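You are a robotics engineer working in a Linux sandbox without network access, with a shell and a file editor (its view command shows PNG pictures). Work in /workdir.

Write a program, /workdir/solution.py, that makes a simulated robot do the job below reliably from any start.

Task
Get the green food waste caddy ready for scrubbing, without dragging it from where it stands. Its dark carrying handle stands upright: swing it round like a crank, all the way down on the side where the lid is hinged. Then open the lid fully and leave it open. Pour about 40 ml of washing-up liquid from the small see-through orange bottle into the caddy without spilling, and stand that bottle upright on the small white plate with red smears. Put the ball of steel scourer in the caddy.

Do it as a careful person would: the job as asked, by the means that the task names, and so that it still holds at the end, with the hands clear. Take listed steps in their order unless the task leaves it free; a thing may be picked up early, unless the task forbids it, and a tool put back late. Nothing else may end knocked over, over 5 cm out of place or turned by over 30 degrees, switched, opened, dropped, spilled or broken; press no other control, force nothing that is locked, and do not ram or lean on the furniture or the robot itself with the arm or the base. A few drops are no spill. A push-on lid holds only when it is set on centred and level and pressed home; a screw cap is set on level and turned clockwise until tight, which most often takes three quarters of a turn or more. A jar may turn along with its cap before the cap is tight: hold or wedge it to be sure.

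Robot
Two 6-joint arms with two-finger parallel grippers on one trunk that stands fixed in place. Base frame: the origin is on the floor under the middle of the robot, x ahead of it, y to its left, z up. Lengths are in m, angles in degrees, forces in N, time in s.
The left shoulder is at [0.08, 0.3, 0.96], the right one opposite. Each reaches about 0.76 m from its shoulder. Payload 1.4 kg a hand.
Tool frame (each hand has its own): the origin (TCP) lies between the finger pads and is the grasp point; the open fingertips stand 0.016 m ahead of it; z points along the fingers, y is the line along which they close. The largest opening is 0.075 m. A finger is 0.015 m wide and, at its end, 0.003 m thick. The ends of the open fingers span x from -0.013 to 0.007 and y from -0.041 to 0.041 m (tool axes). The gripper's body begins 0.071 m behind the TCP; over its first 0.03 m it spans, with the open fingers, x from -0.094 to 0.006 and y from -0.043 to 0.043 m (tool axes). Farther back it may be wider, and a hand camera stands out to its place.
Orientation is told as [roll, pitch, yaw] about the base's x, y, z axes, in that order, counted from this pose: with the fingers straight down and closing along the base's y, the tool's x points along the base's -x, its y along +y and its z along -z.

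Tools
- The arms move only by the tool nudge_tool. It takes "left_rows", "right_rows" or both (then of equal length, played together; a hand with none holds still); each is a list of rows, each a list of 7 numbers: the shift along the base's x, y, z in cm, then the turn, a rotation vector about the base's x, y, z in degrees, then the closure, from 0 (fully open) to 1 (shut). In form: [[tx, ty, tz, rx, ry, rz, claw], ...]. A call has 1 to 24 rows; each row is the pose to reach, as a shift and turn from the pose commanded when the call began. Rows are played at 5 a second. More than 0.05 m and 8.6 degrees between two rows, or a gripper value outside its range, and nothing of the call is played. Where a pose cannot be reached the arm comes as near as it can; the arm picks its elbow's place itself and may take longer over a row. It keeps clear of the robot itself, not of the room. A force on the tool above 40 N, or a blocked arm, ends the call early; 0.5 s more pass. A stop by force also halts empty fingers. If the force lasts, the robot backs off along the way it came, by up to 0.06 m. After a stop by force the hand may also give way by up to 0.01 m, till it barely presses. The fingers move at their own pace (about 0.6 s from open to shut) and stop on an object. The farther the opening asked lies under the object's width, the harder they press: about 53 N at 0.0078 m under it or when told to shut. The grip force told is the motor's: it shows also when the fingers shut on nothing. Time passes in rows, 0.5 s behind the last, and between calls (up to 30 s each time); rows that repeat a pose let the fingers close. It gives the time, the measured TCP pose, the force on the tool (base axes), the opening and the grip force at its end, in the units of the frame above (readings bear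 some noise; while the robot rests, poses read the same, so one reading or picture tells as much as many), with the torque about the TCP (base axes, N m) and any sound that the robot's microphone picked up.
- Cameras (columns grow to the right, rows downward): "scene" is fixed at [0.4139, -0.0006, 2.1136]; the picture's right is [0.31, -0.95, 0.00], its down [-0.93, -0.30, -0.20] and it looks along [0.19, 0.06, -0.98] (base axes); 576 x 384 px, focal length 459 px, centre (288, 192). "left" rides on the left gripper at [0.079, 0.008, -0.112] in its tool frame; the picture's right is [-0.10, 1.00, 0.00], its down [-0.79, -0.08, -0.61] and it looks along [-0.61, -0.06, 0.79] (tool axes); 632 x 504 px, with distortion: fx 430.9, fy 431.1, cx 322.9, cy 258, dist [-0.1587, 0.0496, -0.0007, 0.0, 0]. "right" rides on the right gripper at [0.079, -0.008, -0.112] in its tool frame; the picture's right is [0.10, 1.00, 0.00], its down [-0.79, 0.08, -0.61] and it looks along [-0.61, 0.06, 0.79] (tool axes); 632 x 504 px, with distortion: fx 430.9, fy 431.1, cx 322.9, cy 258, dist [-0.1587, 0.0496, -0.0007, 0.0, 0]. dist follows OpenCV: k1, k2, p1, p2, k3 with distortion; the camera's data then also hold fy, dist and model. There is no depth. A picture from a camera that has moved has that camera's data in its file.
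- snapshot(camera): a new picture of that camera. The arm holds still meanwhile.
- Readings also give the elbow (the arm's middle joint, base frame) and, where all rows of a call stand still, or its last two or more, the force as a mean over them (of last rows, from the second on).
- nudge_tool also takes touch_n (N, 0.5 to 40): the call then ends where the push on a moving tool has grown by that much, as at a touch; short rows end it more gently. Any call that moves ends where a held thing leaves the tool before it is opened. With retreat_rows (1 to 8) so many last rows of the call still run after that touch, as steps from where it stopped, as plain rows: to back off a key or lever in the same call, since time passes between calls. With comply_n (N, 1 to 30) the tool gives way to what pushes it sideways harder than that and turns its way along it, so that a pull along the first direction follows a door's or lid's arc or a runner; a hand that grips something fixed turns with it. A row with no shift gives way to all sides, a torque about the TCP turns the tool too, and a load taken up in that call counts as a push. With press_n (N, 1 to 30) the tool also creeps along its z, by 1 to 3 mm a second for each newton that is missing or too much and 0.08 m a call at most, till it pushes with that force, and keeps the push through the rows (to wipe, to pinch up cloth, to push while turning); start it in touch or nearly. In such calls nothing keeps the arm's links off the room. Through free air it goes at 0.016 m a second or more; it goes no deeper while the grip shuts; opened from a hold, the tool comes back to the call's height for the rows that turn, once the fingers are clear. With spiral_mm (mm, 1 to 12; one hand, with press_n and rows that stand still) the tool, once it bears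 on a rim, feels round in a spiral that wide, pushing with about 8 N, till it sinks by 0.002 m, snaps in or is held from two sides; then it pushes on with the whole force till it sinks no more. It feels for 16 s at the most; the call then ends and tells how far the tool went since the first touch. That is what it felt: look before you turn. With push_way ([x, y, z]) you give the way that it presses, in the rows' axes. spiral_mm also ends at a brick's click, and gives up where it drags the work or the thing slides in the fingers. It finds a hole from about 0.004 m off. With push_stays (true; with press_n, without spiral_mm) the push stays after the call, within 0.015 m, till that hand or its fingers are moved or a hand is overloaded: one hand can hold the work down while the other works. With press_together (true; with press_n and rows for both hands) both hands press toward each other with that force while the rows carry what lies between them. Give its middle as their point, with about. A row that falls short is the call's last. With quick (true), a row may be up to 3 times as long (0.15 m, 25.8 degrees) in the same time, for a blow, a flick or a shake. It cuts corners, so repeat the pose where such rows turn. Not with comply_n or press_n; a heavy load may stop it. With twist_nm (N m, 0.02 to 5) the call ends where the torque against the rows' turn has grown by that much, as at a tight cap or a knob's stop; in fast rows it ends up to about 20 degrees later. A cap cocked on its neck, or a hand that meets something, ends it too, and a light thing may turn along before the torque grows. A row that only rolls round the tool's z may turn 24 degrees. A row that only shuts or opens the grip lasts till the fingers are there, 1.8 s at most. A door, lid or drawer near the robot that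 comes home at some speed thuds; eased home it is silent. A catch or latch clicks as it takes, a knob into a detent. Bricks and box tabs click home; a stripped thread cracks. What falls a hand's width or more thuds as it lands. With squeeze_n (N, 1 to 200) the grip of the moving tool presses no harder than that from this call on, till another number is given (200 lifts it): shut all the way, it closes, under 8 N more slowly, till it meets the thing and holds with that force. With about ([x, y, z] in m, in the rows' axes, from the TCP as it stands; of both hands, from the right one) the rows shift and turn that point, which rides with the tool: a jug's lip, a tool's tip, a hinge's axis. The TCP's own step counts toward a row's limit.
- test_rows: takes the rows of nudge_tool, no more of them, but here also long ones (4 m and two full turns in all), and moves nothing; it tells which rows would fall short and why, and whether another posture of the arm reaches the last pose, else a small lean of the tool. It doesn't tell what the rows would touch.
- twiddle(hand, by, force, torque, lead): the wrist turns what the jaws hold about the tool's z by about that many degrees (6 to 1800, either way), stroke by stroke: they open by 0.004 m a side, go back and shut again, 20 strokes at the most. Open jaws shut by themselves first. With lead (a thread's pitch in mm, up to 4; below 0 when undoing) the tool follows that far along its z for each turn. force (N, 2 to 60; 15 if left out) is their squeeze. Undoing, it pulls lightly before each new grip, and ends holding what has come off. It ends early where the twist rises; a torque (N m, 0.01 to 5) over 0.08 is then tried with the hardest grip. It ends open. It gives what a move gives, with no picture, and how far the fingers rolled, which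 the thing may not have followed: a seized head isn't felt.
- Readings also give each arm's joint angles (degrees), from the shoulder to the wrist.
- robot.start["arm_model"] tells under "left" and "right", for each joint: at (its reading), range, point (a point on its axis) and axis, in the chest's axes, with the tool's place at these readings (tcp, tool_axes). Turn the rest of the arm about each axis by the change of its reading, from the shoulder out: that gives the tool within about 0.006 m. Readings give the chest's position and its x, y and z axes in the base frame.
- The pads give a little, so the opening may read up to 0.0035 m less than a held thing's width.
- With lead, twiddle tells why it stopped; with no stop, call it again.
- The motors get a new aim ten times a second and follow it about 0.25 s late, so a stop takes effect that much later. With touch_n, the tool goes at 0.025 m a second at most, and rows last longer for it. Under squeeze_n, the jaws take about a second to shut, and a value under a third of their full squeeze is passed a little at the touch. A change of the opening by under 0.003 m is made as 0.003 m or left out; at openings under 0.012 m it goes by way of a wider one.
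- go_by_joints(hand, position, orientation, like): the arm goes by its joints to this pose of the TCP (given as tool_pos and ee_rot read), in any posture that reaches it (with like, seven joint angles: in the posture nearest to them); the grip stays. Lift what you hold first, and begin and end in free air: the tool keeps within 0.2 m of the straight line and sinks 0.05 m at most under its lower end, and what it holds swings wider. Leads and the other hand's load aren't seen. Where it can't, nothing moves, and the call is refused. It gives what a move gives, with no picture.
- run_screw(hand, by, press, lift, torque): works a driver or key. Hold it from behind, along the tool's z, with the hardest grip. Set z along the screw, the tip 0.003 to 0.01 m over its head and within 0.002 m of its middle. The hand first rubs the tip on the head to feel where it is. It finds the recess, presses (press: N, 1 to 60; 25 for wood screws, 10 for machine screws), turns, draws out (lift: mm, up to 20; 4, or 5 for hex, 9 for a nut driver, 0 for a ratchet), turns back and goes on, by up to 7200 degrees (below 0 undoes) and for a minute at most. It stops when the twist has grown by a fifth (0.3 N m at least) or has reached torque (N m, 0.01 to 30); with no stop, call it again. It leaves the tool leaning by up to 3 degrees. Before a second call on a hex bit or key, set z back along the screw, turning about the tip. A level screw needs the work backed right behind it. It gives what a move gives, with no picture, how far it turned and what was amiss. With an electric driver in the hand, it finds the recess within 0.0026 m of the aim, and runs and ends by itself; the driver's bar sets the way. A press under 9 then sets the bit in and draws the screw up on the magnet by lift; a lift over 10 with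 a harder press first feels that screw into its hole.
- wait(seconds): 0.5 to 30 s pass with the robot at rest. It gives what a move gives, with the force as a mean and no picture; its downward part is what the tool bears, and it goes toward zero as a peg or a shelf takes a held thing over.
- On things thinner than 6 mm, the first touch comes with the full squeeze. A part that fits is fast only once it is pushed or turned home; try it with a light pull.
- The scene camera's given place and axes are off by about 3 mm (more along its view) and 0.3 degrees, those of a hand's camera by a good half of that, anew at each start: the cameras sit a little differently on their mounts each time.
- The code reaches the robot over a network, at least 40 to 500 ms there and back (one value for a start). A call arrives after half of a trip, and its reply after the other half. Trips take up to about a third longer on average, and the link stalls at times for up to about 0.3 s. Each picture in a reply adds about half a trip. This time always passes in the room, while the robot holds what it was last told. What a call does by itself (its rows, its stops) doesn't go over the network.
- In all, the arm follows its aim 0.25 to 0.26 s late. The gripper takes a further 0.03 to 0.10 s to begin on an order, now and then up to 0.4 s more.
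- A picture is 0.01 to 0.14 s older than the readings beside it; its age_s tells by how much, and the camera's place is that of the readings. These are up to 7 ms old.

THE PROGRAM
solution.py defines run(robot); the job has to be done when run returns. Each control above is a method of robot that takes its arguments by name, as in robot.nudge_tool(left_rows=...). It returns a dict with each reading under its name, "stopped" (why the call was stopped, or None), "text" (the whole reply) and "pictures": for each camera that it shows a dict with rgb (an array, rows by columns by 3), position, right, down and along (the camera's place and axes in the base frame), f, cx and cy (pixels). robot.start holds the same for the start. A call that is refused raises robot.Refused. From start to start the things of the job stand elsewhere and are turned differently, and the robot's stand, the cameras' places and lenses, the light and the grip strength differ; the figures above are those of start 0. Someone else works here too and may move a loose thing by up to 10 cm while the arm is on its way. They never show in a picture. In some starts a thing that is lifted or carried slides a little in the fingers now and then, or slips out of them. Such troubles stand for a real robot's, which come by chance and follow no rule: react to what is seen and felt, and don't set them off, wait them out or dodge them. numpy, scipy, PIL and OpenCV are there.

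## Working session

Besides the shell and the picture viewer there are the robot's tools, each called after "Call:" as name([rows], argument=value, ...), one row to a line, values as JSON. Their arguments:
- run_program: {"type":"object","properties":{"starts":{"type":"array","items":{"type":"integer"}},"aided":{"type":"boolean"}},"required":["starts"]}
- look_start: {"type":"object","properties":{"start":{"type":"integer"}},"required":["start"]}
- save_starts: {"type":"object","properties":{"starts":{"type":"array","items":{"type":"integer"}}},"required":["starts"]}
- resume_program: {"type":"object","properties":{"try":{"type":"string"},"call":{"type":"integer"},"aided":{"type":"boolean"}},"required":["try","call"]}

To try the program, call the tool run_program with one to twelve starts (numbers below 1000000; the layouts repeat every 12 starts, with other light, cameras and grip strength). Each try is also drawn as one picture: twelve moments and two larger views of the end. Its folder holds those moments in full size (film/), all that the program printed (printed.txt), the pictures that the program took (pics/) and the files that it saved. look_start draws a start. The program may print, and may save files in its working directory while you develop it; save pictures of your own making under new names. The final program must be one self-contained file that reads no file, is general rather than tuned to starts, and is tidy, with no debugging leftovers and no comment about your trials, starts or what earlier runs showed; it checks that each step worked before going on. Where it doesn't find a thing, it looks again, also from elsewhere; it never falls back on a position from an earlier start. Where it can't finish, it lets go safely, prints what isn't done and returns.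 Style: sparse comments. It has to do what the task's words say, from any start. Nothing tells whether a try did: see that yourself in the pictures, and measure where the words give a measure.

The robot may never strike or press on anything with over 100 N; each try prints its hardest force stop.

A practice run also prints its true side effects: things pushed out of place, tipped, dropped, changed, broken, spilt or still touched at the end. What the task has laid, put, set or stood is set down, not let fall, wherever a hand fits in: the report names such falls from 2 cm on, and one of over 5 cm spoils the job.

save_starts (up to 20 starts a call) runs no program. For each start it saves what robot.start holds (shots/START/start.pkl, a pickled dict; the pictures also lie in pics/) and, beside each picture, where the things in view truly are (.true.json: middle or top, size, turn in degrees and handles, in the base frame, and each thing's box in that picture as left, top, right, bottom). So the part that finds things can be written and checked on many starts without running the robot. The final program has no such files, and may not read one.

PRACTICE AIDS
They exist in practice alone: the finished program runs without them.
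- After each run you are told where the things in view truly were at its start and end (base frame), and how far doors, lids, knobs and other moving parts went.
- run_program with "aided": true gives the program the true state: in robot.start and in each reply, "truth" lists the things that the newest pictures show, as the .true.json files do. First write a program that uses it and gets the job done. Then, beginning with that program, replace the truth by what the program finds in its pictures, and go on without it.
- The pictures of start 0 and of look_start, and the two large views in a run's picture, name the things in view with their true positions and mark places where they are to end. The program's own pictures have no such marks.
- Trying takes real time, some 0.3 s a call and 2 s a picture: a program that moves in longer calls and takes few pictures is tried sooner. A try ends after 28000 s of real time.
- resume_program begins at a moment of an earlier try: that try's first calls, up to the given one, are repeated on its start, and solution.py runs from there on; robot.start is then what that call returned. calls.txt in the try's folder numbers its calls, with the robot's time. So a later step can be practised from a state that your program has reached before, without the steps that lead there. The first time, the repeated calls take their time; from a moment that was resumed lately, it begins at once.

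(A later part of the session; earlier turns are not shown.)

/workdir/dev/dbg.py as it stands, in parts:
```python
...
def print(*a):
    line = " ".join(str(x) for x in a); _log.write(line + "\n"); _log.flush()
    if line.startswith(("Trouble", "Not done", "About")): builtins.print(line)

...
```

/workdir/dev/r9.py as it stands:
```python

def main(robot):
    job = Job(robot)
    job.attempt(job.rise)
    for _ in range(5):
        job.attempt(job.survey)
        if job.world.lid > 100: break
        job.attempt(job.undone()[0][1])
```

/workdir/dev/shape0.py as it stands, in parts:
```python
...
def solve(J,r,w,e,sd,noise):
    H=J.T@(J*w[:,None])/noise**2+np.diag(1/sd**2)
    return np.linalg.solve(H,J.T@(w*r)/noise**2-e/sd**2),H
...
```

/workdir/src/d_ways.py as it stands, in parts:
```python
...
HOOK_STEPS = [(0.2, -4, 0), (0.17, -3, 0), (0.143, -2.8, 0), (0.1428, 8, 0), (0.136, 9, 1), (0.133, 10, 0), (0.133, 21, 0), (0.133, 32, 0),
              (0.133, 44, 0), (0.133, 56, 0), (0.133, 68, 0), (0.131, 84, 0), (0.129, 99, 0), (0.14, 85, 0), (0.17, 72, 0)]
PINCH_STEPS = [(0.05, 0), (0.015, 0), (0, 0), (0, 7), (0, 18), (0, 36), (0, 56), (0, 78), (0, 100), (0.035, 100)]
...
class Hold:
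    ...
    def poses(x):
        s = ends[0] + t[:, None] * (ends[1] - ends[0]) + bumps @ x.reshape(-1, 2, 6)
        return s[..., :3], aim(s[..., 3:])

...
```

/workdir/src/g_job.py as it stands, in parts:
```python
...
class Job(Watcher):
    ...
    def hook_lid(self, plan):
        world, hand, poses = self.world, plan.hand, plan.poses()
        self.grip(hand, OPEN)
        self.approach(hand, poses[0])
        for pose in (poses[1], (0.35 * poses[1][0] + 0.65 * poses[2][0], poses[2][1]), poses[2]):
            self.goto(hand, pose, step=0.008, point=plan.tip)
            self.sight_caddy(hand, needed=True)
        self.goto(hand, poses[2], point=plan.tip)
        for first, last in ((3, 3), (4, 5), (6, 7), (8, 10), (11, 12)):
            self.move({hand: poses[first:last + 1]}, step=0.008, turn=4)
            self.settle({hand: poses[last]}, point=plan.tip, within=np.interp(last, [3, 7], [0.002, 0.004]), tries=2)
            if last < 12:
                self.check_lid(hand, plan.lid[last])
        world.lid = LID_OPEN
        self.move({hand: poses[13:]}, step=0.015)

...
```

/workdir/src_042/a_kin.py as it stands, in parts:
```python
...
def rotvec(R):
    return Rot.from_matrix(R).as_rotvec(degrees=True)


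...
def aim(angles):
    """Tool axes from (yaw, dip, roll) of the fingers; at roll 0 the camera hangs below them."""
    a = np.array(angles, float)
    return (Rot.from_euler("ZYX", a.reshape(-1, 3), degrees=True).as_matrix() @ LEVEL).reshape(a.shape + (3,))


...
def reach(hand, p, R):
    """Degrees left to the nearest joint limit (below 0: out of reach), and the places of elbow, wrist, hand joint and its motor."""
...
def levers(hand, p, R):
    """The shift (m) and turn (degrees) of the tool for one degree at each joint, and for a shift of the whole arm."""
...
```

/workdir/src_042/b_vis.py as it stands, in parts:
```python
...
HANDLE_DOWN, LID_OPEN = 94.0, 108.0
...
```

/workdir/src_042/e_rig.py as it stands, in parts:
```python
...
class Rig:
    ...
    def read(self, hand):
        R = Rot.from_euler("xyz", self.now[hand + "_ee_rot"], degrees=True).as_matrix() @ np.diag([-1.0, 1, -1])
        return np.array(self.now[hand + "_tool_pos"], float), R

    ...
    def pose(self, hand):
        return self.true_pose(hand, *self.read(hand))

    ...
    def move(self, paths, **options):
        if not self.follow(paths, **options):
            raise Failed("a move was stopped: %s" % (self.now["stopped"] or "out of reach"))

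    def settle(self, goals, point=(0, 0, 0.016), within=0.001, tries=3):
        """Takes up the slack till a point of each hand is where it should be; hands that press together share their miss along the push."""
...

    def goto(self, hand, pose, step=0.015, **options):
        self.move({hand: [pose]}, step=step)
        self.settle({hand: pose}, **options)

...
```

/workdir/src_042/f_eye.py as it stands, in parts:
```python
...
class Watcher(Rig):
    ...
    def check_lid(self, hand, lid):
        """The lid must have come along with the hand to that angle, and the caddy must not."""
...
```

Call:
run_program(starts=[96,108,114,100,85,94,113,117,104,107,102,72], aided=true)

```text
start 96: the program ran to its end; ended at 92 s after 60 calls; force stops 0; side effects: none; picture: runs/043_start96/film.png
truly, at the start (base frame, m): food waste caddy handle middle [0.691, 0.137, 1.105], turned to 0.0 degrees (shut -94.0, open 94.0); food waste caddy lid middle [0.69, 0.136, 1.065], turned to -0.0 degrees (shut 0.0, open 108.0); washing-up liquid bottle middle [0.638, -0.152, 0.969], turned 17.0 degrees; food waste caddy middle [0.691, 0.137, 0.979], turned -39.0 degrees; side plate middle [0.454, -0.181, 0.91], turned 5.0 degrees; steel scourer middle [0.516, 0.335, 0.912], turned 87.0 degrees; right pan cupboard door middle [0.402, 0.116, 0.51], turned to 0.0 degrees (shut 0.0, open 108.0); crumpled paper towel middle [0.751, -0.267, 0.918], its own corners [[0.705, -0.213, 0.9], [0.807, -0.304, 0.892], [0.825, -0.269, 0.9], [0.715, -0.204, 0.902]], 55% lying open
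truly, at the end (base frame, m): food waste caddy handle middle [0.738, 0.194, 1.025], turned to -94.0 degrees (shut -94.0, open 94.0); food waste caddy lid middle [0.752, 0.212, 1.126], turned to 108.0 degrees (shut 0.0, open 108.0); washing-up liquid bottle middle [0.638, -0.152, 0.969], turned 17.0 degrees; food waste caddy middle [0.69, 0.137, 0.979], turned -39.0 degrees; side plate middle [0.454, -0.181, 0.91], turned 5.0 degrees; steel scourer middle [0.516, 0.335, 0.912], turned 87.0 degrees
truly, parts that move: food waste caddy handle turns from -94 (shut) to 94 (open) degrees: 0 at the start, -94 to 0 on the way, -94 at the end; food waste caddy lid turns from 0 (shut) to 108 (open) degrees: -0 at the start, -0 to 108 on the way, 108 at the end; right pan cupboard door turns from 0 (shut) to 108 (open) degrees: 0 at the start, 0 to 0 on the way, 0 at the end; soap pump slides from 0 (shut) to 9 (open) mm: -0 at the start, -0 to -0 on the way, -0 at the end

start 108: the program ran to its end; ended at 90 s after 58 calls; force stops 0; side effects: none; picture: runs/043_start108/film.png
truly, at the start (base frame, m): food waste caddy handle middle [0.691, 0.137, 1.105], turned to 0.0 degrees (shut -94.0, open 94.0); food waste caddy lid middle [0.69, 0.136, 1.065], turned to -0.0 degrees (shut 0.0, open 108.0); washing-up liquid bottle middle [0.638, -0.152, 0.969], turned 17.0 degrees; side plate middle [0.454, -0.181, 0.91], turned 5.0 degrees; steel scourer middle [0.516, 0.335, 0.912], turned 87.0 degrees; right pan cupboard door middle [0.402, 0.116, 0.51], turned to 0.0 degrees (shut 0.0, open 108.0); crumpled paper towel middle [0.751, -0.267, 0.918], its own corners [[0.705, -0.213, 0.9], [0.807, -0.304, 0.892], [0.825, -0.269, 0.9],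 [0.715, -0.204, 0.902]], 55% lying open
truly, at the end (base frame, m): food waste caddy handle middle [0.736, 0.195, 1.025], turned to -94.0 degrees (shut -94.0, open 94.0); food waste caddy lid middle [0.75, 0.214, 1.126], turned to 108.0 degrees (shut 0.0, open 108.0); washing-up liquid bottle middle [0.638, -0.152, 0.969], turned 17.0 degrees; food waste caddy middle [0.69, 0.137, 0.979], turned -38.0 degrees; side plate middle [0.454, -0.181, 0.91], turned 5.0 degrees; steel scourer middle [0.516, 0.335, 0.912], turned 87.0 degrees
truly, parts that move: food waste caddy handle turns from -94 (shut) to 94 (open) degrees: 0 at the start, -94 to 0 on the way, -94 at the end; food waste caddy lid turns from 0 (shut) to 108 (open) degrees: -0 at the start, -0 to 108 on the way, 108 at the end; right pan cupboard door turns from 0 (shut) to 108 (open) degrees: 0 at the start, 0 to 0 on the way, 0 at the end; soap pump slides from 0 (shut) to 9 (open) mm: -0 at the start, -0 to -0 on the way, -0 at the end

start 114: the program ran to its end; ended at 81 s after 57 calls; force stops 0; side effects: none; picture: runs/043_start114/film.png
truly, at the start (base frame, m): food waste caddy handle middle [0.634, -0.008, 1.105], turned to 0.0 degrees (shut -94.0, open 94.0); food waste caddy lid middle [0.633, -0.009, 1.065], turned to -0.0 degrees (shut 0.0, open 108.0); washing-up liquid bottle middle [0.814, -0.249, 0.969], turned 101.0 degrees; food waste caddy middle [0.634, -0.008, 0.979], turned -54.0 degrees; side plate middle [0.597, -0.284, 0.91], turned -103.0 degrees; steel scourer middle [0.584, 0.192, 0.912], turned 19.0 degrees; left pan cupboard door middle [0.552, 0.434, 0.51], turned to 0.0 degrees (shut 0.0, open 108.0)
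truly, at the end (base frame, m): food waste caddy handle middle [0.694, 0.036, 1.025], turned to -94.0 degrees (shut -94.0, open 94.0); food waste caddy lid middle [0.712, 0.05, 1.126], turned to 108.0 degrees (shut 0.0, open 108.0); washing-up liquid bottle middle [0.814, -0.249, 0.969], turned 101.0 degrees; food waste caddy middle [0.634, -0.008, 0.979], turned -53.0 degrees; side plate middle [0.597, -0.284, 0.91], turned -103.0 degrees; steel scourer middle [0.584, 0.192, 0.912], turned 19.0 degrees
truly, parts that move: food waste caddy handle turns from -94 (shut) to 94 (open) degrees: 0 at the start, -94 to 0 on the way, -94 at the end; food waste caddy lid turns from 0 (shut) to 108 (open) degrees: -0 at the start, -0 to 108 on the way, 108 at the end; left pan cupboard door turns from 0 (shut) to 108 (open) degrees: 0 at the start, 0 to 0 on the way, 0 at the end; soap pump slides from 0 (shut) to 9 (open) mm: -0 at the start, -0 to -0 on the way, -0 at the end

start 100: the program ran to its end; ended at 79 s after 59 calls; force stops 0; side effects: none; picture: runs/043_start100/film.png
truly, at the start (base frame, m): food waste caddy handle middle [0.597, -0.001, 1.105], turned to 0.0 degrees (shut -94.0, open 94.0); food waste caddy lid middle [0.596, 0.001, 1.065], turned to -0.0 degrees (shut 0.0, open 108.0); washing-up liquid bottle middle [0.643, -0.289, 0.969], turned -4.0 degrees; side plate middle [0.448, -0.252, 0.91], turned 177.0 degrees; steel scourer middle [0.501, 0.257, 0.912], turned 18.0 degrees; left pan cupboard door middle [0.402, 0.484, 0.51], turned to 0.0 degrees (shut 0.0, open 108.0)
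truly, at the end (base frame, m): food waste caddy handle middle [0.662, -0.036, 1.025], turned to -94.0 degrees (shut -94.0, open 94.0); food waste caddy lid middle [0.682, -0.046, 1.126], turned to 108.0 degrees (shut 0.0, open 108.0); washing-up liquid bottle middle [0.643, -0.289, 0.969], turned -4.0 degrees; food waste caddy middle [0.596, 0.0, 0.979], turned -118.0 degrees; side plate middle [0.448, -0.252, 0.91], turned 177.0 degrees; steel scourer middle [0.501, 0.257, 0.912], turned 18.0 degrees
truly, parts that move: food waste caddy handle turns from -94 (shut) to 94 (open) degrees: 0 at the start, -94 to 0 on the way, -94 at the end; food waste caddy lid turns from 0 (shut) to 108 (open) degrees: -0 at the start, -0 to 108 on the way, 108 at the end; left pan cupboard door turns from 0 (shut) to 108 (open) degrees: 0 at the start, 0 to 0 on the way, 0 at the end; soap pump slides from 0 (shut) to 9 (open) mm: -0 at the start, -0 to -0 on the way, -0 at the end

start 85: the program ran to its end; ended at 76 s after 61 calls; force stops 0; side effects: none; picture: runs/043_start85/film.png
truly, at the start (base frame, m): food waste caddy handle middle [0.526, 0.021, 1.105], turned to 0.0 degrees (shut -94.0, open 94.0); food waste caddy lid middle [0.527, 0.022, 1.065], turned to -0.0 degrees (shut 0.0, open 108.0); washing-up liquid bottle middle [0.65, -0.192, 0.969], turned -81.0 degrees; food waste caddy middle [0.527, 0.021, 0.979], turned 163.0 degrees; side plate middle [0.467, -0.234, 0.91], turned 4.0 degrees; steel scourer middle [0.511, 0.192, 0.912], turned -163.0 degrees; left pan cupboard door middle [0.402, 0.484, 0.51], turned to 0.0 degrees (shut 0.0, open 108.0); crumpled paper towel middle [0.751, -0.317, 0.918], its own corners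 [[0.705, -0.263, 0.9], [0.807, -0.354, 0.892], [0.825, -0.319, 0.9], [0.715, -0.254, 0.902]], 55% lying open
truly, at the end (base frame, m): food waste caddy handle middle [0.504, -0.049, 1.025], turned to -94.0 degrees (shut -94.0, open 94.0); food waste caddy lid middle [0.498, -0.071, 1.126], turned to 108.0 degrees (shut 0.0, open 108.0); washing-up liquid bottle middle [0.65, -0.192, 0.969], turned -81.0 degrees; food waste caddy middle [0.526, 0.022, 0.979], turned 164.0 degrees; side plate middle [0.467, -0.234, 0.91], turned 4.0 degrees; steel scourer middle [0.511, 0.192, 0.912], turned -163.0 degrees
truly, parts that move: food waste caddy handle turns from -94 (shut) to 94 (open) degrees: 0 at the start, -94 to 0 on the way, -94 at the end; food waste caddy lid turns from 0 (shut) to 108 (open) degrees: -0 at the start, -0 to 108 on the way, 108 at the end; left pan cupboard door turns from 0 (shut) to 108 (open) degrees: 0 at the start, 0 to 0 on the way, 0 at the end; soap pump slides from 0 (shut) to 9 (open) mm: -0 at the start, -0 to -0 on the way, -0 at the end

start 94: the program ran to its end; ended at 89 s after 59 calls; force stops 0; side effects: none; picture: runs/043_start94/film.png
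truly, at the start (base frame, m): food waste caddy handle middle [0.504, 0.094, 1.105], turned to 0.0 degrees (shut -94.0, open 94.0); food waste caddy lid middle [0.505, 0.095, 1.065], turned to -0.0 degrees (shut 0.0, open 108.0); washing-up liquid bottle middle [0.599, -0.195, 0.969], turned 159.0 degrees; food waste caddy middle [0.505, 0.094, 0.979], turned 163.0 degrees; side plate middle [0.43, -0.2, 0.91], turned -90.0 degrees; steel scourer middle [0.48, 0.323, 0.912], turned 57.0 degrees
truly, at the end (base frame, m): food waste caddy handle middle [0.482, 0.024, 1.025], turned to -94.0 degrees (shut -94.0, open 94.0); food waste caddy lid middle [0.475, 0.002, 1.126], turned to 108.0 degrees (shut 0.0, open 108.0); washing-up liquid bottle middle [0.599, -0.195, 0.969], turned 159.0 degrees; food waste caddy middle [0.506, 0.095, 0.979], turned 162.0 degrees; side plate middle [0.43, -0.2, 0.91], turned -90.0 degrees; steel scourer middle [0.48, 0.323, 0.912], turned 57.0 degrees
truly, parts that move: food waste caddy handle turns from -94 (shut) to 94 (open) degrees: 0 at the start, -94 to 0 on the way, -94 at the end; food waste caddy lid turns from 0 (shut) to 108 (open) degrees: -0 at the start, -0 to 108 on the way, 108 at the end; soap pump slides from 0 (shut) to 9 (open) mm: -0 at the start, -0 to -0 on the way, -0 at the end

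start 113: the program ran to its end; ended at 71 s after 61 calls; force stops 0; side effects: none; picture: runs/043_start113/film.png
truly, at the start (base frame, m): food waste caddy handle middle [0.515, 0.024, 1.105], turned to 0.0 degrees (shut -94.0, open 94.0); food waste caddy lid middle [0.516, 0.025, 1.065], turned to -0.0 degrees (shut 0.0, open 108.0); washing-up liquid bottle middle [0.588, -0.332, 0.969], turned 103.0 degrees; food waste caddy middle [0.516, 0.024, 0.979], turned 177.0 degrees; side plate middle [0.43, -0.3, 0.91], turned -90.0 degrees; steel scourer middle [0.395, 0.235, 0.912], turned 93.0 degrees
truly, at the end (base frame, m): food waste caddy handle middle [0.511, -0.05, 1.025], turned to -94.0 degrees (shut -94.0, open 94.0); food waste caddy lid middle [0.51, -0.073, 1.126], turned to 108.0 degrees (shut 0.0, open 108.0); washing-up liquid bottle middle [0.588, -0.332, 0.969], turned 103.0 degrees; food waste caddy middle [0.516, 0.024, 0.979], turned 176.0 degrees; side plate middle [0.43, -0.3, 0.91], turned -90.0 degrees; steel scourer middle [0.395, 0.235, 0.912], turned 93.0 degrees
truly, parts that move: food waste caddy handle turns from -94 (shut) to 94 (open) degrees: 0 at the start, -94 to 0 on the way, -94 at the end; food waste caddy lid turns from 0 (shut) to 108 (open) degrees: -0 at the start, -0 to 108 on the way, 108 at the end; soap pump slides from 0 (shut) to 9 (open) mm: -0 at the start, -0 to -0 on the way, -0 at the end

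start 117: the program ran to its end; ended at 86 s after 63 calls; force stops 0; side effects: none; picture: runs/043_start117/film.png
truly, at the start (base frame, m): food waste caddy handle middle [0.506, -0.014, 1.105], turned to 0.0 degrees (shut -94.0, open 94.0); food waste caddy lid middle [0.508, -0.013, 1.065], turned to -0.0 degrees (shut 0.0, open 108.0); washing-up liquid bottle middle [0.661, -0.263, 0.969], turned 88.0 degrees; food waste caddy middle [0.507, -0.014, 0.979], turned 155.0 degrees; side plate middle [0.489, -0.278, 0.91], turned -173.0 degrees; steel scourer middle [0.539, 0.193, 0.912], turned -52.0 degrees; left pan cupboard door middle [0.402, 0.434, 0.51], turned to 0.0 degrees (shut 0.0, open 108.0); crumpled paper towel middle [0.751, -0.367, 0.918], its own corners [[0.705, -0.313, 0.9], [0.807, -0.404, 0.892], [0.825, -0.369, 0.9], [0.715, -0.304, 0.902]], 55% lying open
truly, at the end (base frame, m): food waste caddy handle middle [0.475, -0.08, 1.025], turned to -94.0 degrees (shut -94.0, open 94.0); food waste caddy lid middle [0.466, -0.101, 1.126], turned to 108.0 degrees (shut 0.0, open 108.0); washing-up liquid bottle middle [0.661, -0.263, 0.969], turned 88.0 degrees; food waste caddy middle [0.507, -0.013, 0.979], turned 155.0 degrees; side plate middle [0.489, -0.278, 0.91], turned -173.0 degrees; steel scourer middle [0.539, 0.193, 0.912], turned -52.0 degrees
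truly, parts that move: food waste caddy handle turns from -94 (shut) to 94 (open) degrees: 0 at the start, -94 to 0 on the way, -94 at the end; food waste caddy lid turns from 0 (shut) to 108 (open) degrees: -0 at the start, -0 to 108 on the way, 108 at the end; left pan cupboard door turns from 0 (shut) to 108 (open) degrees: 0 at the start, 0 to 0 on the way, 0 at the end; soap pump slides from 0 (shut) to 9 (open) mm: -0 at the start, -0 to -0 on the way, -0 at the end

start 104: the program ran to its end; ended at 87 s after 59 calls; force stops 0; side effects: none; picture: runs/043_start104/film.png
truly, at the start (base frame, m): food waste caddy handle middle [0.561, 0.049, 1.105], turned to 0.0 degrees (shut -94.0, open 94.0); food waste caddy lid middle [0.561, 0.048, 1.065], turned to -0.0 degrees (shut 0.0, open 108.0); washing-up liquid bottle middle [0.737, -0.237, 0.969], turned 89.0 degrees; food waste caddy middle [0.56, 0.049, 0.979], turned 29.0 degrees; side plate middle [0.539, -0.237, 0.91], turned -3.0 degrees; steel scourer middle [0.486, 0.272, 0.912], turned 178.0 degrees; carafe middle [0.628, 0.215, 0.644], turned -90.0 degrees; left pan cupboard door middle [0.502, 0.484, 0.51], turned to 0.0 degrees (shut 0.0, open 108.0)
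truly, at the end (base frame, m): food waste caddy handle middle [0.525, 0.114, 1.025], turned to -94.0 degrees (shut -94.0, open 94.0); food waste caddy lid middle [0.513, 0.134, 1.126], turned to 108.0 degrees (shut 0.0, open 108.0); washing-up liquid bottle middle [0.737, -0.237, 0.969], turned 89.0 degrees; food waste caddy middle [0.56, 0.048, 0.979], turned 28.0 degrees; side plate middle [0.539, -0.237, 0.91], turned -3.0 degrees; steel scourer middle [0.486, 0.272, 0.912], turned 178.0 degrees
truly, parts that move: food waste caddy handle turns from -94 (shut) to 94 (open) degrees: 0 at the start, -94 to 0 on the way, -94 at the end; food waste caddy lid turns from 0 (shut) to 108 (open) degrees: -0 at the start, -0 to 108 on the way, 108 at the end; left pan cupboard door turns from 0 (shut) to 108 (open) degrees: 0 at the start, 0 to 0 on the way, 0 at the end; soap pump slides from 0 (shut) to 9 (open) mm: -0 at the start, -0 to -0 on the way, -0 at the end

start 107: the program ran to its end; ended at 71 s after 58 calls; force stops 0; side effects: none; picture: runs/043_start107/film.png
truly, at the start (base frame, m): food waste caddy handle middle [0.513, 0.016, 1.105], turned to 0.0 degrees (shut -94.0, open 94.0); food waste caddy lid middle [0.512, 0.015, 1.065], turned to -0.0 degrees (shut 0.0, open 108.0); washing-up liquid bottle middle [0.587, -0.231, 0.969], turned -161.0 degrees; food waste caddy middle [0.512, 0.016, 0.979], turned -6.0 degrees; side plate middle [0.419, -0.277, 0.91], turned 176.0 degrees; steel scourer middle [0.492, 0.201, 0.912], turned 137.0 degrees
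truly, at the end (base frame, m): food waste caddy handle middle [0.52, 0.09, 1.025], turned to -94.0 degrees (shut -94.0, open 94.0); food waste caddy lid middle [0.522, 0.113, 1.126], turned to 108.0 degrees (shut 0.0, open 108.0); washing-up liquid bottle middle [0.587, -0.231, 0.969], turned -161.0 degrees; food waste caddy middle [0.511, 0.015, 0.979], turned -6.0 degrees; side plate middle [0.419, -0.277, 0.91], turned 176.0 degrees; steel scourer middle [0.492, 0.201, 0.912], turned 137.0 degrees
truly, parts that move: food waste caddy handle turns from -94 (shut) to 94 (open) degrees: 0 at the start, -94 to 0 on the way, -94 at the end; food waste caddy lid turns from 0 (shut) to 108 (open) degrees: -0 at the start, -0 to 108 on the way, 108 at the end; soap pump slides from 0 (shut) to 9 (open) mm: -0 at the start, -0 to -0 on the way, -0 at the end

start 102: the program ran to its end; ended at 132 s after 92 calls; force stops 0; side effects: none; picture: runs/043_start102/film.png
truly, at the start (base frame, m): food waste caddy handle middle [0.634, -0.008, 1.105], turned to 0.0 degrees (shut -94.0, open 94.0); food waste caddy lid middle [0.633, -0.009, 1.065], turned to -0.0 degrees (shut 0.0, open 108.0); washing-up liquid bottle middle [0.814, -0.249, 0.969], turned 101.0 degrees; food waste caddy middle [0.634, -0.008, 0.979], turned -54.0 degrees; side plate middle [0.597, -0.284, 0.91], turned -103.0 degrees; steel scourer middle [0.584, 0.192, 0.912], turned 19.0 degrees; left pan cupboard door middle [0.552, 0.434, 0.51], turned to 0.0 degrees (shut 0.0, open 108.0)
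truly, at the end (base frame, m): food waste caddy handle middle [0.693, 0.035, 1.025], turned to -94.0 degrees (shut -94.0, open 94.0); food waste caddy lid middle [0.71, 0.05, 1.126], turned to 108.0 degrees (shut 0.0, open 108.0); washing-up liquid bottle middle [0.814, -0.249, 0.969], turned 101.0 degrees; food waste caddy middle [0.633, -0.01, 0.979], turned -52.0 degrees; side plate middle [0.597, -0.284, 0.91], turned -103.0 degrees; steel scourer middle [0.584, 0.192, 0.912], turned 19.0 degrees
truly, parts that move: food waste caddy handle turns from -94 (shut) to 94 (open) degrees: 0 at the start, -94 to 0 on the way, -94 at the end; food waste caddy lid turns from 0 (shut) to 108 (open) degrees: -0 at the start, -0 to 108 on the way, 108 at the end; left pan cupboard door turns from 0 (shut) to 108 (open) degrees: 0 at the start, 0 to 0 on the way, 0 at the end; soap pump slides from 0 (shut) to 9 (open) mm: -0 at the start, -0 to -0 on the way, -0 at the end

start 72: the program ran to its end; ended at 200 s after 175 calls; force stops 0; side effects: none; picture: runs/043_start72/film.png
truly, at the start (base frame, m): food waste caddy handle middle [0.691, 0.137, 1.105], turned to 0.0 degrees (shut -94.0, open 94.0); food waste caddy lid middle [0.69, 0.136, 1.065], turned to -0.0 degrees (shut 0.0, open 108.0); washing-up liquid bottle middle [0.638, -0.152, 0.969], turned 17.0 degrees; side plate middle [0.454, -0.181, 0.91], turned 5.0 degrees; steel scourer middle [0.516, 0.335, 0.912], turned 87.0 degrees; right pan cupboard door middle [0.402, 0.116, 0.51], turned to 0.0 degrees (shut 0.0, open 108.0); crumpled paper towel middle [0.751, -0.267, 0.918], its own corners [[0.705, -0.213, 0.9], [0.807, -0.304, 0.892], [0.825, -0.269, 0.9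], [0.715, -0.204, 0.902]], 55% lying open
truly, at the end (base frame, m): food waste caddy handle middle [0.737, 0.192, 1.025], turned to -94.0 degrees (shut -94.0, open 94.0); food waste caddy lid middle [0.752, 0.21, 1.126], turned to 108.0 degrees (shut 0.0, open 108.0); washing-up liquid bottle middle [0.638, -0.152, 0.969], turned 17.0 degrees; food waste caddy middle [0.688, 0.136, 0.979], turned -41.0 degrees; side plate middle [0.454, -0.181, 0.91], turned 5.0 degrees; steel scourer middle [0.516, 0.335, 0.912], turned 87.0 degrees; powder lid middle [0.767, -0.095, 1.124], turned -18.0 degrees; scouring powder canister middle [0.767, -0.095, 1.013], turned -18.0 degrees; soap pump middle [0.753, -0.196, 1.056], slid to -0.0 (shut 0.0, open 0.009); coffee pot middle [0.84, 0.44, 1.0], turned -120.0 degrees
truly, parts that move: food waste caddy handle turns from -94 (shut) to 94 (open) degrees: 0 at the start, -94 to 0 on the way, -94 at the end; food waste caddy lid turns from 0 (shut) to 108 (open) degrees: -0 at the start, -0 to 108 on the way, 108 at the end; right pan cupboard door turns from 0 (shut) to 108 (open) degrees: 0 at the start, 0 to 0 on the way, 0 at the end; soap pump slides from 0 (shut) to 9 (open) mm: -0 at the start, -0 to -0 on the way, -0 at the end
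Trouble: the lid did not come along
```

```bash
cd /workdir && python t13.py '043*' | cut -c1-200; for s in 72 102; do echo == $s;  grep -v "glance" runs/043_start$s/log.txt | sed -n '9,60p' | sed 's/ sd \[.*//' | cut -c1-150; done; grep -c heard runs/043*/log.txt | tr '\n' ' '
```

```text
043 100 L4 
   yaw  -5 slope 18 cant  -1 |  0° x  1 r143 z-6.8 ( 0) |  9° x  1 r143 z-0.6 ( 0) | 12° x  1 r133 z-1.9 ( 0) | 33° x  2 r134 z 0.3 ( 1) | 68° x  2 r134 z 0.4 ( 3) |
043 102 L6 
   yaw  77 slope 18 cant  -6 |  0° x -2 r143 z-6.2 ( 0) |  7° x -2 r143 z 0.1 ( 1) | 10° x -2 r135 z-1.4 ( 1) | 31° x -3 r135 z-0.3 ( 2) | 
   yaw  61 slope 21 cant   3 |  0° x-13 r143 z-12.5 ( 1) |  9° x-13 r144 z-1.0 ( 1) | 12° x-11 r135 z-2.0 ( 1) | 31° x-14 r138 z-0.7 ( 6) | 69° x-11 r137 z-0.7 ( 3) |
043 104 L8 
   yaw  62 slope 19 cant  -0 |  0° x -1 r144 z-7.3 ( 1) |  8° x -1 r143 z-1.3 ( 1) | 11° x  0 r132 z-2.1 ( 1) | 32° x -0 r131 z-0.6 ( 1) | 69° x -1 r129 z 0.1 ( 4) |
043 107 L11 
   yaw  39 slope 21 cant   0 |  0° x  2 r143 z-6.0 ( 1) |  8° x  0 r143 z-0.9 ( 0) | 11° x -0 r130 z-2.1 ( 3) | 31° x -1 r134 z-0.1 ( 2) | 68° x -0 r128 z-0.1 ( 2) |
043 108 L0 
   yaw  62 slope 20 cant   3 |  0° x  0 r144 z-6.5 ( 1) |  8° x  0 r144 z 0.1 ( 1) | 12° x  0 r135 z-1.8 ( 2) | 36° x -2 r137 z-0.1 ( 2) | 68° x  0 r136 z 0.2 ( 1) |
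043 113 L5 
   yaw -48 slope 19 cant   1 |  0° x -1 r142 z-5.4 ( 0) |  8° x -1 r143 z-1.0 ( 1) | 11° x -1 r132 z-1.5 ( 1) | 35° x -0 r136 z-0.1 ( 2) | 69° x  3 r131 z 1.0 ( 5) |
043 114 L6 
   yaw  71 slope 20 cant  -5 |  0° x  0 r143 z-5.3 ( 0) |  8° x  3 r144 z-0.2 ( 1) | 12° x  2 r133 z-1.7 ( 1) | 32° x  1 r134 z-0.2 ( 2) | 68° x  0 r140 z 0.0 ( 3) |
043 117 L9 
   yaw -57 slope 18 cant  -2 |  0° x  1 r143 z-6.0 ( 1) | 10° x  0 r144 z-0.8 ( 1) | 13° x -2 r133 z-2.3 ( 2) | 33° x  0 r132 z-0.6 ( 2) | 68° x -2 r134 z 0.8 ( 2) |
043 72 L0 
   yaw  57 slope 21 cant   1 |  0° x  0 r143 z-5.7 ( 1) | 10° x -0 r145 z 0.7 ( 1) | 10° x  2 r132 z-1.8 ( 1) | 32° x  2 r129 z-0.2 ( 3) | 
   yaw  53 slope 21 cant  -5 |  0° x -4 r143 z-6.3 ( 0) |  8° x -2 r144 z-0.2 ( 1) | 12° x -3 r135 z-1.0 ( 0) | 33° x -1 r131 z-0.2 ( 3) | 
   yaw  60 slope 20 cant  -6 |  0° x -4 r143 z-7.4 ( 2) |  8° x -7 r145 z 0.3 ( 1) | 12° x -6 r135 z-1.9 ( 0) | 32° x -7 r135 z-0.8 ( 2) | 
   yaw  51 slope 21 cant  -5 |  0° x -2 r144 z-7.7 ( 0) |  9° x -2 r145 z 0.1 ( 1) | 11° x -1 r135 z-1.1 ( 1) | 33° x -3 r133 z-0.4 ( 1) | 68° x  3 r124 z-0.1 ( 3) |
043 85 L1 
   yaw -64 slope 19 cant   2 |  0° x  5 r143 z-5.7 ( 1) |  9° x  6 r143 z-1.2 ( 1) | 11° x  7 r132 z-1.9 ( 1) | 34° x  8 r133 z-0.2 ( 2) | 71° x  6 r136 z-1.0 ( 2) |
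043 94 L10 
   yaw -51 slope 18 cant   3 |  0° x -3 r145 z-6.6 ( 2) |  9° x -4 r143 z-0.3 ( 0) | 12° x -5 r134 z-1.4 ( 1) | 32° x -6 r133 z-0.0 ( 0) | 70° x -2 r135 z-0.5 ( 2) |
043 96 L0 
   yaw  62 slope 19 cant  -0 |  0° x -1 r144 z-10.3 ( 2) |  9° x -0 r144 z 0.1 ( 1) | 12° x  1 r134 z-1.7 ( 2) | 33° x -4 r132 z-0.0 ( 0) | 69° x -3 r133 z-0.1 ( 1) |
== 72
#8 t26 survey sup 0.90 cad [692.9 137.3] yaw -38.4 own [93.5  2.2]
plans: hook l 0.30; hook l 0.00; hook r 3.15; hook r 3.11
#9 t34 l cad ok sup 0.75 n 92 surp 0.7 x [-0.9 -1.5  1.  -0.9 -0.1  0.1] own [93.5  0. ]
#10 t39 l cad ok sup 0.51 n 114 surp 0.6 x [-0.3  0.9 -0.8  0.3 -0.1  0.3] own [93.5  0. ]
#11 t43 l cad ok sup 0.54 n 120 surp 0.4 x [-0.7  0.6  1.2 -0.2 -0.1 -0.1] own [93.5  0. ]
#12 t44 l cad ok sup 0.58 n 115 surp 0.2 x [-0.7  0.5 -0.4  0.   0.  -0. ] own [93.5  0. ]
#13 t50 l cad ok sup 0.80 n 107 surp 0.4 x [-0.6  0.7 -0.1 -0.  -0.1 -0.1] own [93.5 10. ]
#14 t54 l cad ok sup 0.80 n 100 surp 0.7 x [-1.   0.5 -0.2 -0.1 -0.   0.6] own [93.5 10.4]
#15 t59 l cad ok sup 0.71 n 123 surp 0.8 x [-2.7 -1.   1.  -0.1 -0.1 -0.1] own [93.5 32.3]
heard t62 thud
#16 t64 l cad ok sup 0.92 n 50 surp 0.5 x [-1.3 -0.6 -0.5 -0.1  0.3 -0.1] own [93.5  0.2]
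Trouble: the lid did not come along
plans: escape l 0.00
#17 t71 survey sup 0.90 cad [692.9 137.3] yaw -38.4 own [93.5  2. ]
plans: hook l 0.22; hook l 0.00; hook r 3.10; hook r 3.10
#18 t80 l cad ok sup 0.59 n 90 surp 0.5 x [-1.1 -1.6 -0.2 -0.4 -0.  -0. ] own [93.5  0. ]
#19 t85 l cad ok sup 0.37 n 119 surp 0.5 x [ 0.4  1.8  0.4  0.1 -0.   0.2] own [93.5  0. ]
#20 t88 l cad ok sup 0.43 n 118 surp 0.7 x [-1.4 -0.5  0.1 -0.  -0.1  0.5] own [93.5  0. ]
#21 t91 l cad ok sup 0.48 n 114 surp 0.4 x [-0.5  0.   0.1  0.1  0.2  0.2] own [93.5  0. ]
#22 t95 l cad ok sup 0.75 n 107 surp 1.3 x [ 0.5  0.4  0.2  0.1  0.  -0.1] own [93.5  7.9]
#23 t98 l cad ok sup 0.70 n 107 surp 0.6 x [-0.1  0.3  0.4  0.1 -0.  -0.4] own [93.5 11.7]
#24 t101 l cad ok sup 0.79 n 157 surp 1.3 x [-2.8  1.5  1.4  0.3  0.5 -0.6] own [93.5 33. ]
heard t104 thud
#25 t106 l cad NO sup 0.00 n 0 surp 0.0 x [0. 0. 0. 0. 0. 0.] own [93.5  0. ]
#26 t116 survey sup 0.90 cad [690.9 136.3] yaw -39.5 own [93.7  1.6]
plans: hook l 0.07; hook l 0.00; hook r 3.09; hook r 3.09
#27 t123 l cad ok sup 0.64 n 74 surp 0.4 x [ 0.5 -0.1 -0.  -0.2  0.3 -0. ] own [93.7  0. ]
#28 t127 l cad ok sup 0.49 n 111 surp 0.7 x [-0.4  1.6  0.3  0.2 -0.3  0.4] own [93.7  0. ]
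#29 t130 l cad ok sup 0.54 n 116 surp 0.5 x [-1.1  0.6  0.3 -0.1  0.1  0.3] own [93.7  0. ]
#30 t133 l cad ok sup 0.47 n 114 surp 0.6 x [-1.8  1.2  0.5  0.   0.  -0. ] own [93.7  0. ]
#31 t139 l cad ok sup 0.73 n 103 surp 1.4 x [ 0.8 -0.1  0.8 -0.1  0.   0. ] own [93.7  8.3]
#32 t142 l cad ok sup 0.77 n 101 surp 0.5 x [-0.1  0.4  0.4  0.3  0.  -0.1] own [93.7 11.9]
#33 t144 l cad ok sup 0.88 n 167 surp 0.6 x [-0.5  1.7  0.1  0.3  0.3  0.1] own [93.7 32.2]
heard t147 thud
#34 t149 l cad NO sup 0.00 n 0 surp 0.0 x [0. 0. 0. 0. 0. 0.] own [93.7  0. ]
#35 t159 survey sup 0.90 cad [690.9 136.3] yaw -39.5 own [93.7  1.8]
plans: hook l 0.19; hook l 0.00; hook r 3.12; hook r 3.09
#36 t167 l cad ok sup 0.64 n 89 surp 0.2 x [-0.5  0.4  0.2 -0.1 -0.1  0.1] own [93.7  0. ]
#37 t171 l cad ok sup 0.44 n 116 surp 0.5 x [ 0.3  1.6 -0.   0.2  0.   0.2] own [93.7  0. ]
#38 t175 l cad ok sup 0.47 n 120 surp 0.6 x [-1.1 -0.3  0.5 -0.  -0.1  0.4] own [93.7  0. ]
#39 t178 l cad ok sup 0.46 n 119 surp 0.2 x [-0.1 -0.1 -0.1  0.   0.1  0.1] own [93.7  0. ]
#40 t185 l cad ok sup 0.67 n 110 surp 0.6 x [ 0.4  0.4  0.   0.3  0.  -0.4] own [93.7  9.4]
#41 t188 l cad ok sup 0.78 n 108 surp 1.0 x [-0.3  0.7  0.4  0.1 -0.2 -0.9] own [93.7 10.7]
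#42 t190 l cad ok sup 0.64 n 139 surp 1.1 x [-1.1  1.   0.2  0.6  0.4 -0.6] own [93.7 33.3]
#43 t195 l cad ok sup 0.92 n 166 surp 2.1 x [-2.5  0.4  0.5  0.   0.4 -1.7] own [93.7 67.7]
== 102
#8 t32 survey sup 0.91 cad [638.9  -7.4] yaw -53.6 own [93.8 -2.2]
plans: hook l 0.16; hook l 0.00; hook r 0.00; hook r 0.00
#9 t42 l cad ok sup 0.77 n 98 surp 1.6 x [-7.  -3.   4.5 -1.2 -0.2  0. ] own [93.8  0. ]
#10 t46 l cad ok sup 0.76 n 119 surp 0.7 x [ 1.   0.7  0.5 -0.4  0.3  0. ] own [93.8  0. ]
#11 t51 l cad ok sup 0.87 n 120 surp 0.5 x [-0.4  1.6  0.3 -0.2  0.1  0. ] own [93.8  0. ]
#12 t54 l cad ok sup 0.91 n 123 surp 0.2 x [-0.2 -0.1 -0.  -0.1 -0.   0. ] own [93.8  0. ]
#13 t60 l cad ok sup 0.77 n 104 surp 0.5 x [ 0.4 -0.4  1.2  0.1 -0.2  0. ] own [93.8  7.2]
#14 t63 l cad ok sup 0.79 n 111 surp 0.6 x [ 0.2  1.2  0.3  0.  -0.4  0.2] own [93.8 10.2]
#15 t66 l cad ok sup 0.81 n 140 surp 0.9 x [ 1.7  1.5 -0.1 -0.  -0.5  0.5] own [93.8 30.7]
heard t70 thud
#16 t72 l cad NO sup 1.00 n 13 surp 0.4 x [ 0.7  0.4  0.2  0.1 -0.1  0. ] own [93.8 -1.5]
#17 t82 survey sup 0.91 cad [638.9  -7.4] yaw -53.6 own [94.  -2.1]
plans: hook l 0.15; hook l 0.00; hook r 0.00; hook r 0.00
#18 t91 l cad ok sup 0.58 n 89 surp 0.8 x [-1.3 -2.   2.3 -0.9 -0.  -0.1] own [94.  0.]
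#19 t96 l cad ok sup 0.59 n 114 surp 0.7 x [ 0.9  0.9 -0.  -0.   0.1  0.6] own [94.  0.]
#20 t101 l cad ok sup 0.72 n 120 surp 0.8 x [-2.2  2.1  0.2 -0.1  0.   0.3] own [94.  0.]
#21 t105 l cad ok sup 0.75 n 122 surp 0.6 x [-0.9  0.7  1.4  0.3  0.1  0.2] own [94.  0.]
#22 t110 l cad ok sup 0.84 n 108 surp 1.6 x [ 0.5  0.9 -0.   0.2 -0.   0.2] own [94.   9.2]
#23 t114 l cad ok sup 0.87 n 106 surp 2.0 x [-0.1  0.9 -0.2  0.2 -0.   0.3] own [94.  11.9]
#24 t119 l cad ok sup 0.58 n 111 surp 1.8 x [ 5.7  2.6 -1.9  0.7 -0.  -0.2] own [94.  30.7]
#25 t123 l cad ok sup 0.90 n 160 surp 2.1 x [-2.7 -0.4 -3.  -0.5 -0.6  1.5] own [93.9 68.9]
#26 t132 survey sup 0.71 cad [638.6  -7.2] yaw -52.4 own [ 94.1 106. ]
runs/043_start100/log.txt:0 runs/043_start102/log.txt:1 runs/043_start104/log.txt:0 runs/043_start107/log.txt:0 runs/043_start108/log.txt:0 runs/043_start113/log.txt:0 runs/043_start114/log.txt:0 runs/043_start117/log.txt:0 runs/043_start72/log.txt:3 runs/043_start85/log.txt:0 runs/043_start94/log.txt:0 runs/043_start96/log.txt:0 
```

```bash
cd /workdir && for a in "72 15 16" "72 24 25" "72 33 34" "72 42 43" "102 15 16" "114 15 16"; do set -- $a; echo == $a; awk "/snap left #$(($2-1))\$/,/snap left #$3\$/" runs/043_start$1/moves.txt | grep -v "true\|snap" | cut -d' ' -f2,5- | cut -c1-170; done
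```

```text
== 72 15 16
56.8 n7 cmd [ 652.  114. 1170.] [-4.9  2.7 71.9] read [ 654.  108. 1150.] [-5.5  5.1 72.4] F [0.1, -1.5, -2.0] gap 75.0
57.8 n2 cmd [ 649.  115. 1182.] [-4.5  1.  71.5] read [ 652.  111. 1163.] [-4.9  3.3 72.1] F [3.6, -1.9, -0.9] gap 75.0
58.7 n2 cmd [ 646.  114. 1194.] [-4.5  1.  71.5] read [ 651.  111. 1175.] [-4.6  3.  72. ] F [-6.0, 3.4, -5.6] gap 75.0
61.9 n11 cmd [ 679.  163. 1245.] [-4.7 -6.8 73.1] read [ 676.  164. 1249.] [-4.7 -7.5 72.7] F [-6.4, 1.5, -3.6] gap 75.0
62.8 n2 cmd [ 683.  159. 1233.] [-5.  -5.2 73.6] read [ 681.  161. 1238.] [-4.7 -5.9 73.3] F [-5.2, 2.7, -2.1] gap 75.0
63.8 n2 cmd [ 683.  157. 1223.] [-5.  -5.2 73.6] read [ 681.  159. 1231.] [-4.9 -5.7 73.3] F [4.6, -1.3, 4.4] gap 75.0
== 72 24 25
100.5 n7 cmd [ 644.  119. 1189.] [ 0.4  1.1 65.2] read [ 646.  114. 1172.] [-0.3  3.  65.6] F [-3.6, 1.0, -4.5] gap 75.0
101.3 n1 cmd [ 644.  118. 1193.] [ 0.9 -0.2 65. ] read [ 646.  115. 1178.] [ 0.4  1.8 65.7] F [0.0, -0.7, -1.6] gap 75.0
104.4 n11 cmd [ 678.  177. 1241.] [ 2.8 -5.8 49.6] read [ 675.  176. 1246.] [ 2.8 -6.3 49.8] F [-7.2, 3.1, -4.0] gap 75.0
105.4 n2 cmd [ 681.  172. 1229.] [ 2.8 -5.8 49.6] read [ 678.  174. 1242.] [ 2.9 -6.6 49.7] F [-0.3, -0.3, 2.1] gap 75.0
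106.3 n2 cmd [ 680.  170. 1217.] [ 2.4 -4.4 49.7] read [ 680.  171. 1222.] [ 2.6 -4.9 50. ] F [3.3, -0.3, 2.2] gap 75.0
== 72 33 34
144.1 n7 cmd [ 640.  132. 1188.] [-8.9  2.3 50.6] read [ 641.  129. 1175.] [-9.3  3.7 51.3] F [-5.4, 1.3, -5.5] gap 75.0
147.3 n11 cmd [ 679.  195. 1229.] [-6.8 -2.1 22.2] read [ 675.  194. 1229.] [-6.8 -1.7 22.5] F [-5.8, 1.2, -4.2] gap 75.0
148.3 n2 cmd [ 683.  192. 1217.] [-6.8 -2.1 22.2] read [ 679.  192. 1225.] [-6.9 -2.9 22.3] F [0.8, 0.3, 1.7] gap 75.0
149.3 n2 cmd [ 684.  190. 1207.] [-6.8 -2.1 22.2] read [ 681.  191. 1212.] [-6.9 -2.4 22.4] F [-5.0, -0.1, -0.5] gap 75.0
== 72 42 43
189.9 n7 cmd [ 646.  119. 1189.] [-0.9  5.7 64.6] read [ 647.  115. 1179.] [-1.   6.7 65.4] F [-6.7, 3.4, -5.1] gap 75.0
193.0 n11 cmd [ 680.  168. 1241.] [-2.  -1.8 65.1] read [ 676.  168. 1242.] [-1.9 -1.3 64.9] F [-10.5, 3.4, -6.4] gap 75.0
194.0 n2 cmd [ 685.  164. 1229.] [-2.  -1.8 65.1] read [ 681.  165. 1239.] [-2.  -2.4 64.7] F [6.0, -2.5, 5.3] gap 75.0
194.9 n2 cmd [ 685.  161. 1218.] [-2.  -1.8 65.1] read [ 684.  162. 1220.] [-2.1 -1.7 64.9] F [6.1, -2.2, 4.3] gap 75.0
== 102 15 16
66.0 n7 cmd [ 588.   -8. 1185.] [-35.5  -4.3  59. ] read [ 588.  -12. 1170.] [-36.3  -2.8  59.3] F [-2.9, 0.6, -4.7] gap 75.0
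69.6 n11 cmd [ 636.   33. 1235.] [-28.2  -7.1  51.2] read [ 632.   31. 1237.] [-29.   -7.3  51.2] F [-7.4, 3.1, -2.3] gap 75.0
70.8 n2 cmd [ 642.   31. 1223.] [-28.2  -7.1  51.2] read [ 638.   31. 1231.] [-28.8  -7.6  51.3] F [-1.2, 0.6, 1.5] gap 75.0
71.7 n1 cmd [ 641.   30. 1215.] [-28.2  -7.1  51.2] read [ 638.   30. 1221.] [-28.7  -7.4  51.2] F [0.4, -0.7, 2.3] gap 75.0
== 114 15 16
64.2 n7 cmd [ 594.  -13. 1172.] [-33.1  -1.2  55.8] read [ 592.  -16. 1165.] [-33.6  -0.7  56.3] F [-3.4, 1.0, -3.6] gap 75.0
65.2 n1 cmd [ 595.  -11. 1179.] [-33.1  -1.2  55.8] read [ 593.  -14. 1172.] [-33.4  -0.4  56.3] F [-4.4, 1.3, -3.9] gap 75.0
68.8 n11 cmd [ 646.   32. 1228.] [-27.9  -2.5  42.9] read [ 642.   30. 1232.] [-28.7  -2.7  43.4] F [-8.7, 4.3, -4.8] gap 75.0
69.9 n2 cmd [ 648.   32. 1217.] [-27.9  -2.5  42.9] read [ 645.   30. 1226.] [-28.6  -3.3  43.4] F [1.3, -2.2, 3.9] gap 75.0
70.9 n1 cmd [ 647.   32. 1212.] [-27.6  -0.8  42.8] read [ 644.   30. 1224.] [-28.4  -2.9  42.9] F [5.1, -2.1, 3.2] gap 75.0
```

```bash
cd /workdir && cat > t14.py <<'E'
__name__ = 'x'
exec(open('/workdir/dev/sv.py').read())
np.set_printoptions(precision=2)
rows = []
for D in sorted(glob.glob('runs/043*') + glob.glob('runs/042*')):
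    last = {}; R_ = []
    for l in open(D + '/moves.txt'):
        for m in re.finditer(r' ([lr]) n(\d+) cmd \[(.*?)\] \[(.*?)\] read \[(.*?)\] \[(.*?)\] F .*? gap ([\d.]+)', l):
            h = 'left' if m[1] == 'l' else 'right'; c, ca, r, ra = (np.array(m[i].split(), float) for i in (3, 4, 5, 6))
            c, r, C, R = c / 1e3, r / 1e3, aim(ca), aim(ra)
            if h in last and float(m[7]) > 72 and int(m[2]) < 12 and reach(h, r, R)[0] > 8:
                L = levers(h, r, R)[:, :6]
                lag = np.linalg.solve(L, np.r_[c - r, rotvec(C @ R.T)]); way = np.linalg.solve(L, np.r_[r - last[h][0], rotvec(R @ last[h][1].T)])
                R_.append(np.r_[lag, way, h == 'left'])
            last[h] = r, R
    A = np.array(R_); rows.append(A); A = A[A[:, 12] > 0]
    if '043' in D and len(A) > 10: print(D[5:], ' '.join('%5.2f/%5.2f' % (np.median(A[A[:, 6 + j] > .8, j]), np.median(A[A[:, 6 + j] < -.8, j])) for j in range(6)))
A = np.vstack(rows)
for j in range(6):
    print(j, *('%s %5.2f±%.2f (%d)' % (n, A[k, j].mean(), A[k, j].std(), k.sum()) for n, k in (('+', A[:, 6 + j] > .8), ('-', A[:, 6 + j] < -.8))))
E
python t14.py 2>&1 | grep -v Warn
```

```text
  return _methods._mean(a, axis=axis, dtype=dtype,
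  ret = ret.dtype.type(ret / rcount)
043_start100   nan/-0.04  0.38/-0.52  0.03/-0.85  0.29/-0.81   nan/  nan   nan/  nan
043_start102  0.22/-0.17  0.63/-0.94  0.21/-0.66  0.27/-0.74  0.45/-0.21  0.31/-0.13
043_start108  0.21/-0.23  0.52/-1.09  0.67/-0.35 -0.33/-0.86  0.31/-0.04   nan/-0.28
043_start113  0.31/-0.22  0.39/-0.72  0.06/-0.83  0.50/-0.57  0.19/-0.41   nan/-0.12
043_start114  0.15/-0.43  0.68/-0.28  0.77/-0.77  0.07/-0.88  0.69/ 0.01   nan/-0.33
043_start117  0.05/-0.30  0.22/-0.06  0.41/-0.23 -0.39/-0.59  0.39/-0.22   nan/-0.32
043_start72  0.25/-0.25  0.52/-0.97  0.74/-0.51  0.04/-0.72  0.46/-0.19  0.25/-0.35
043_start85  0.31/-0.26  0.41/-0.73  0.41/-0.54  0.45/-0.55  0.21/-0.41   nan/-0.33
043_start94  0.23/-0.23  0.32/-0.66  0.17/-0.76  0.51/-0.79  0.17/-0.50  0.44/-0.01
043_start96  0.20/-0.26  0.48/-0.75  0.84/-0.40 -0.14/-0.74  0.54/-0.15   nan/  nan
0 +  0.23±0.16 (187) - -0.24±0.17 (119)
1 +  0.48±0.49 (230) - -0.59±0.53 (69)
2 +  0.50±0.56 (144) - -0.49±0.48 (335)
3 +  0.13±0.54 (247) - -0.59±0.53 (195)
4 +  0.28±0.28 (107) - -0.23±0.35 (173)
5 +  0.36±0.33 (109) - -0.30±0.35 (88)
```

```bash
cd /workdir && python - <<'E'
p='src/e_rig.py'; s=open(p).read()
s=s.replace('''    def goto(self, hand, pose, step=0.015''','''    def ease(self, hand, pose):
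        """Drops the slack of those joints that turn back on the way to a pose, since their friction then works the other way."""
        p, R = self.pose(hand)
        L = levers(hand, p, R)[:, :6]
        way, slack = np.linalg.lstsq(L, np.c_[np.r_[pose[0] - p, rotvec(pose[1] @ R.T)], self.slack[hand]], rcond=None)[0].T
        self.slack[hand] -= L @ (np.clip(slack, -1, 1) * (way * slack < 0))

    def goto(self, hand, pose, step=0.015''')
open(p,'w').write(s)
p='src/g_job.py'; s=open(p).read()
a=s.index("        for first, last in ((3, 3)"); b=s.index("        world.lid = LID_OPEN\n        self.move({hand: poses[13:]}")
s=s[:a]+'''        for k in range(3, 13):
            self.ease(hand, poses[k])
            self.move({hand: [poses[k]]}, step=0.008, turn=4)
            if k != 4:
                self.settle({hand: poses[k]}, point=plan.tip, within=np.interp(k, [3, 7], [0.002, 0.004]), tries=2 if k < 6 else 1)
            if k in (3, 5, 7, 10):
                self.check_lid(hand, plan.lid[k])
'''+s[b:]
open(p,'w').write(s)
p='src/d_ways.py'; s=open(p).read()
s=s.replace("(0.133, 44, 0), (0.133, 56, 0), (0.133, 68, 0), (0.131, 84, 0), (0.129, 99, 0)","(0.132, 44, 0), (0.131, 56, 0), (0.13, 68, 0), (0.129, 84, 0), (0.128, 99, 0)")
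open(p,'w').write(s)
E
./build.sh dev/r9.py
```

```text
built
```

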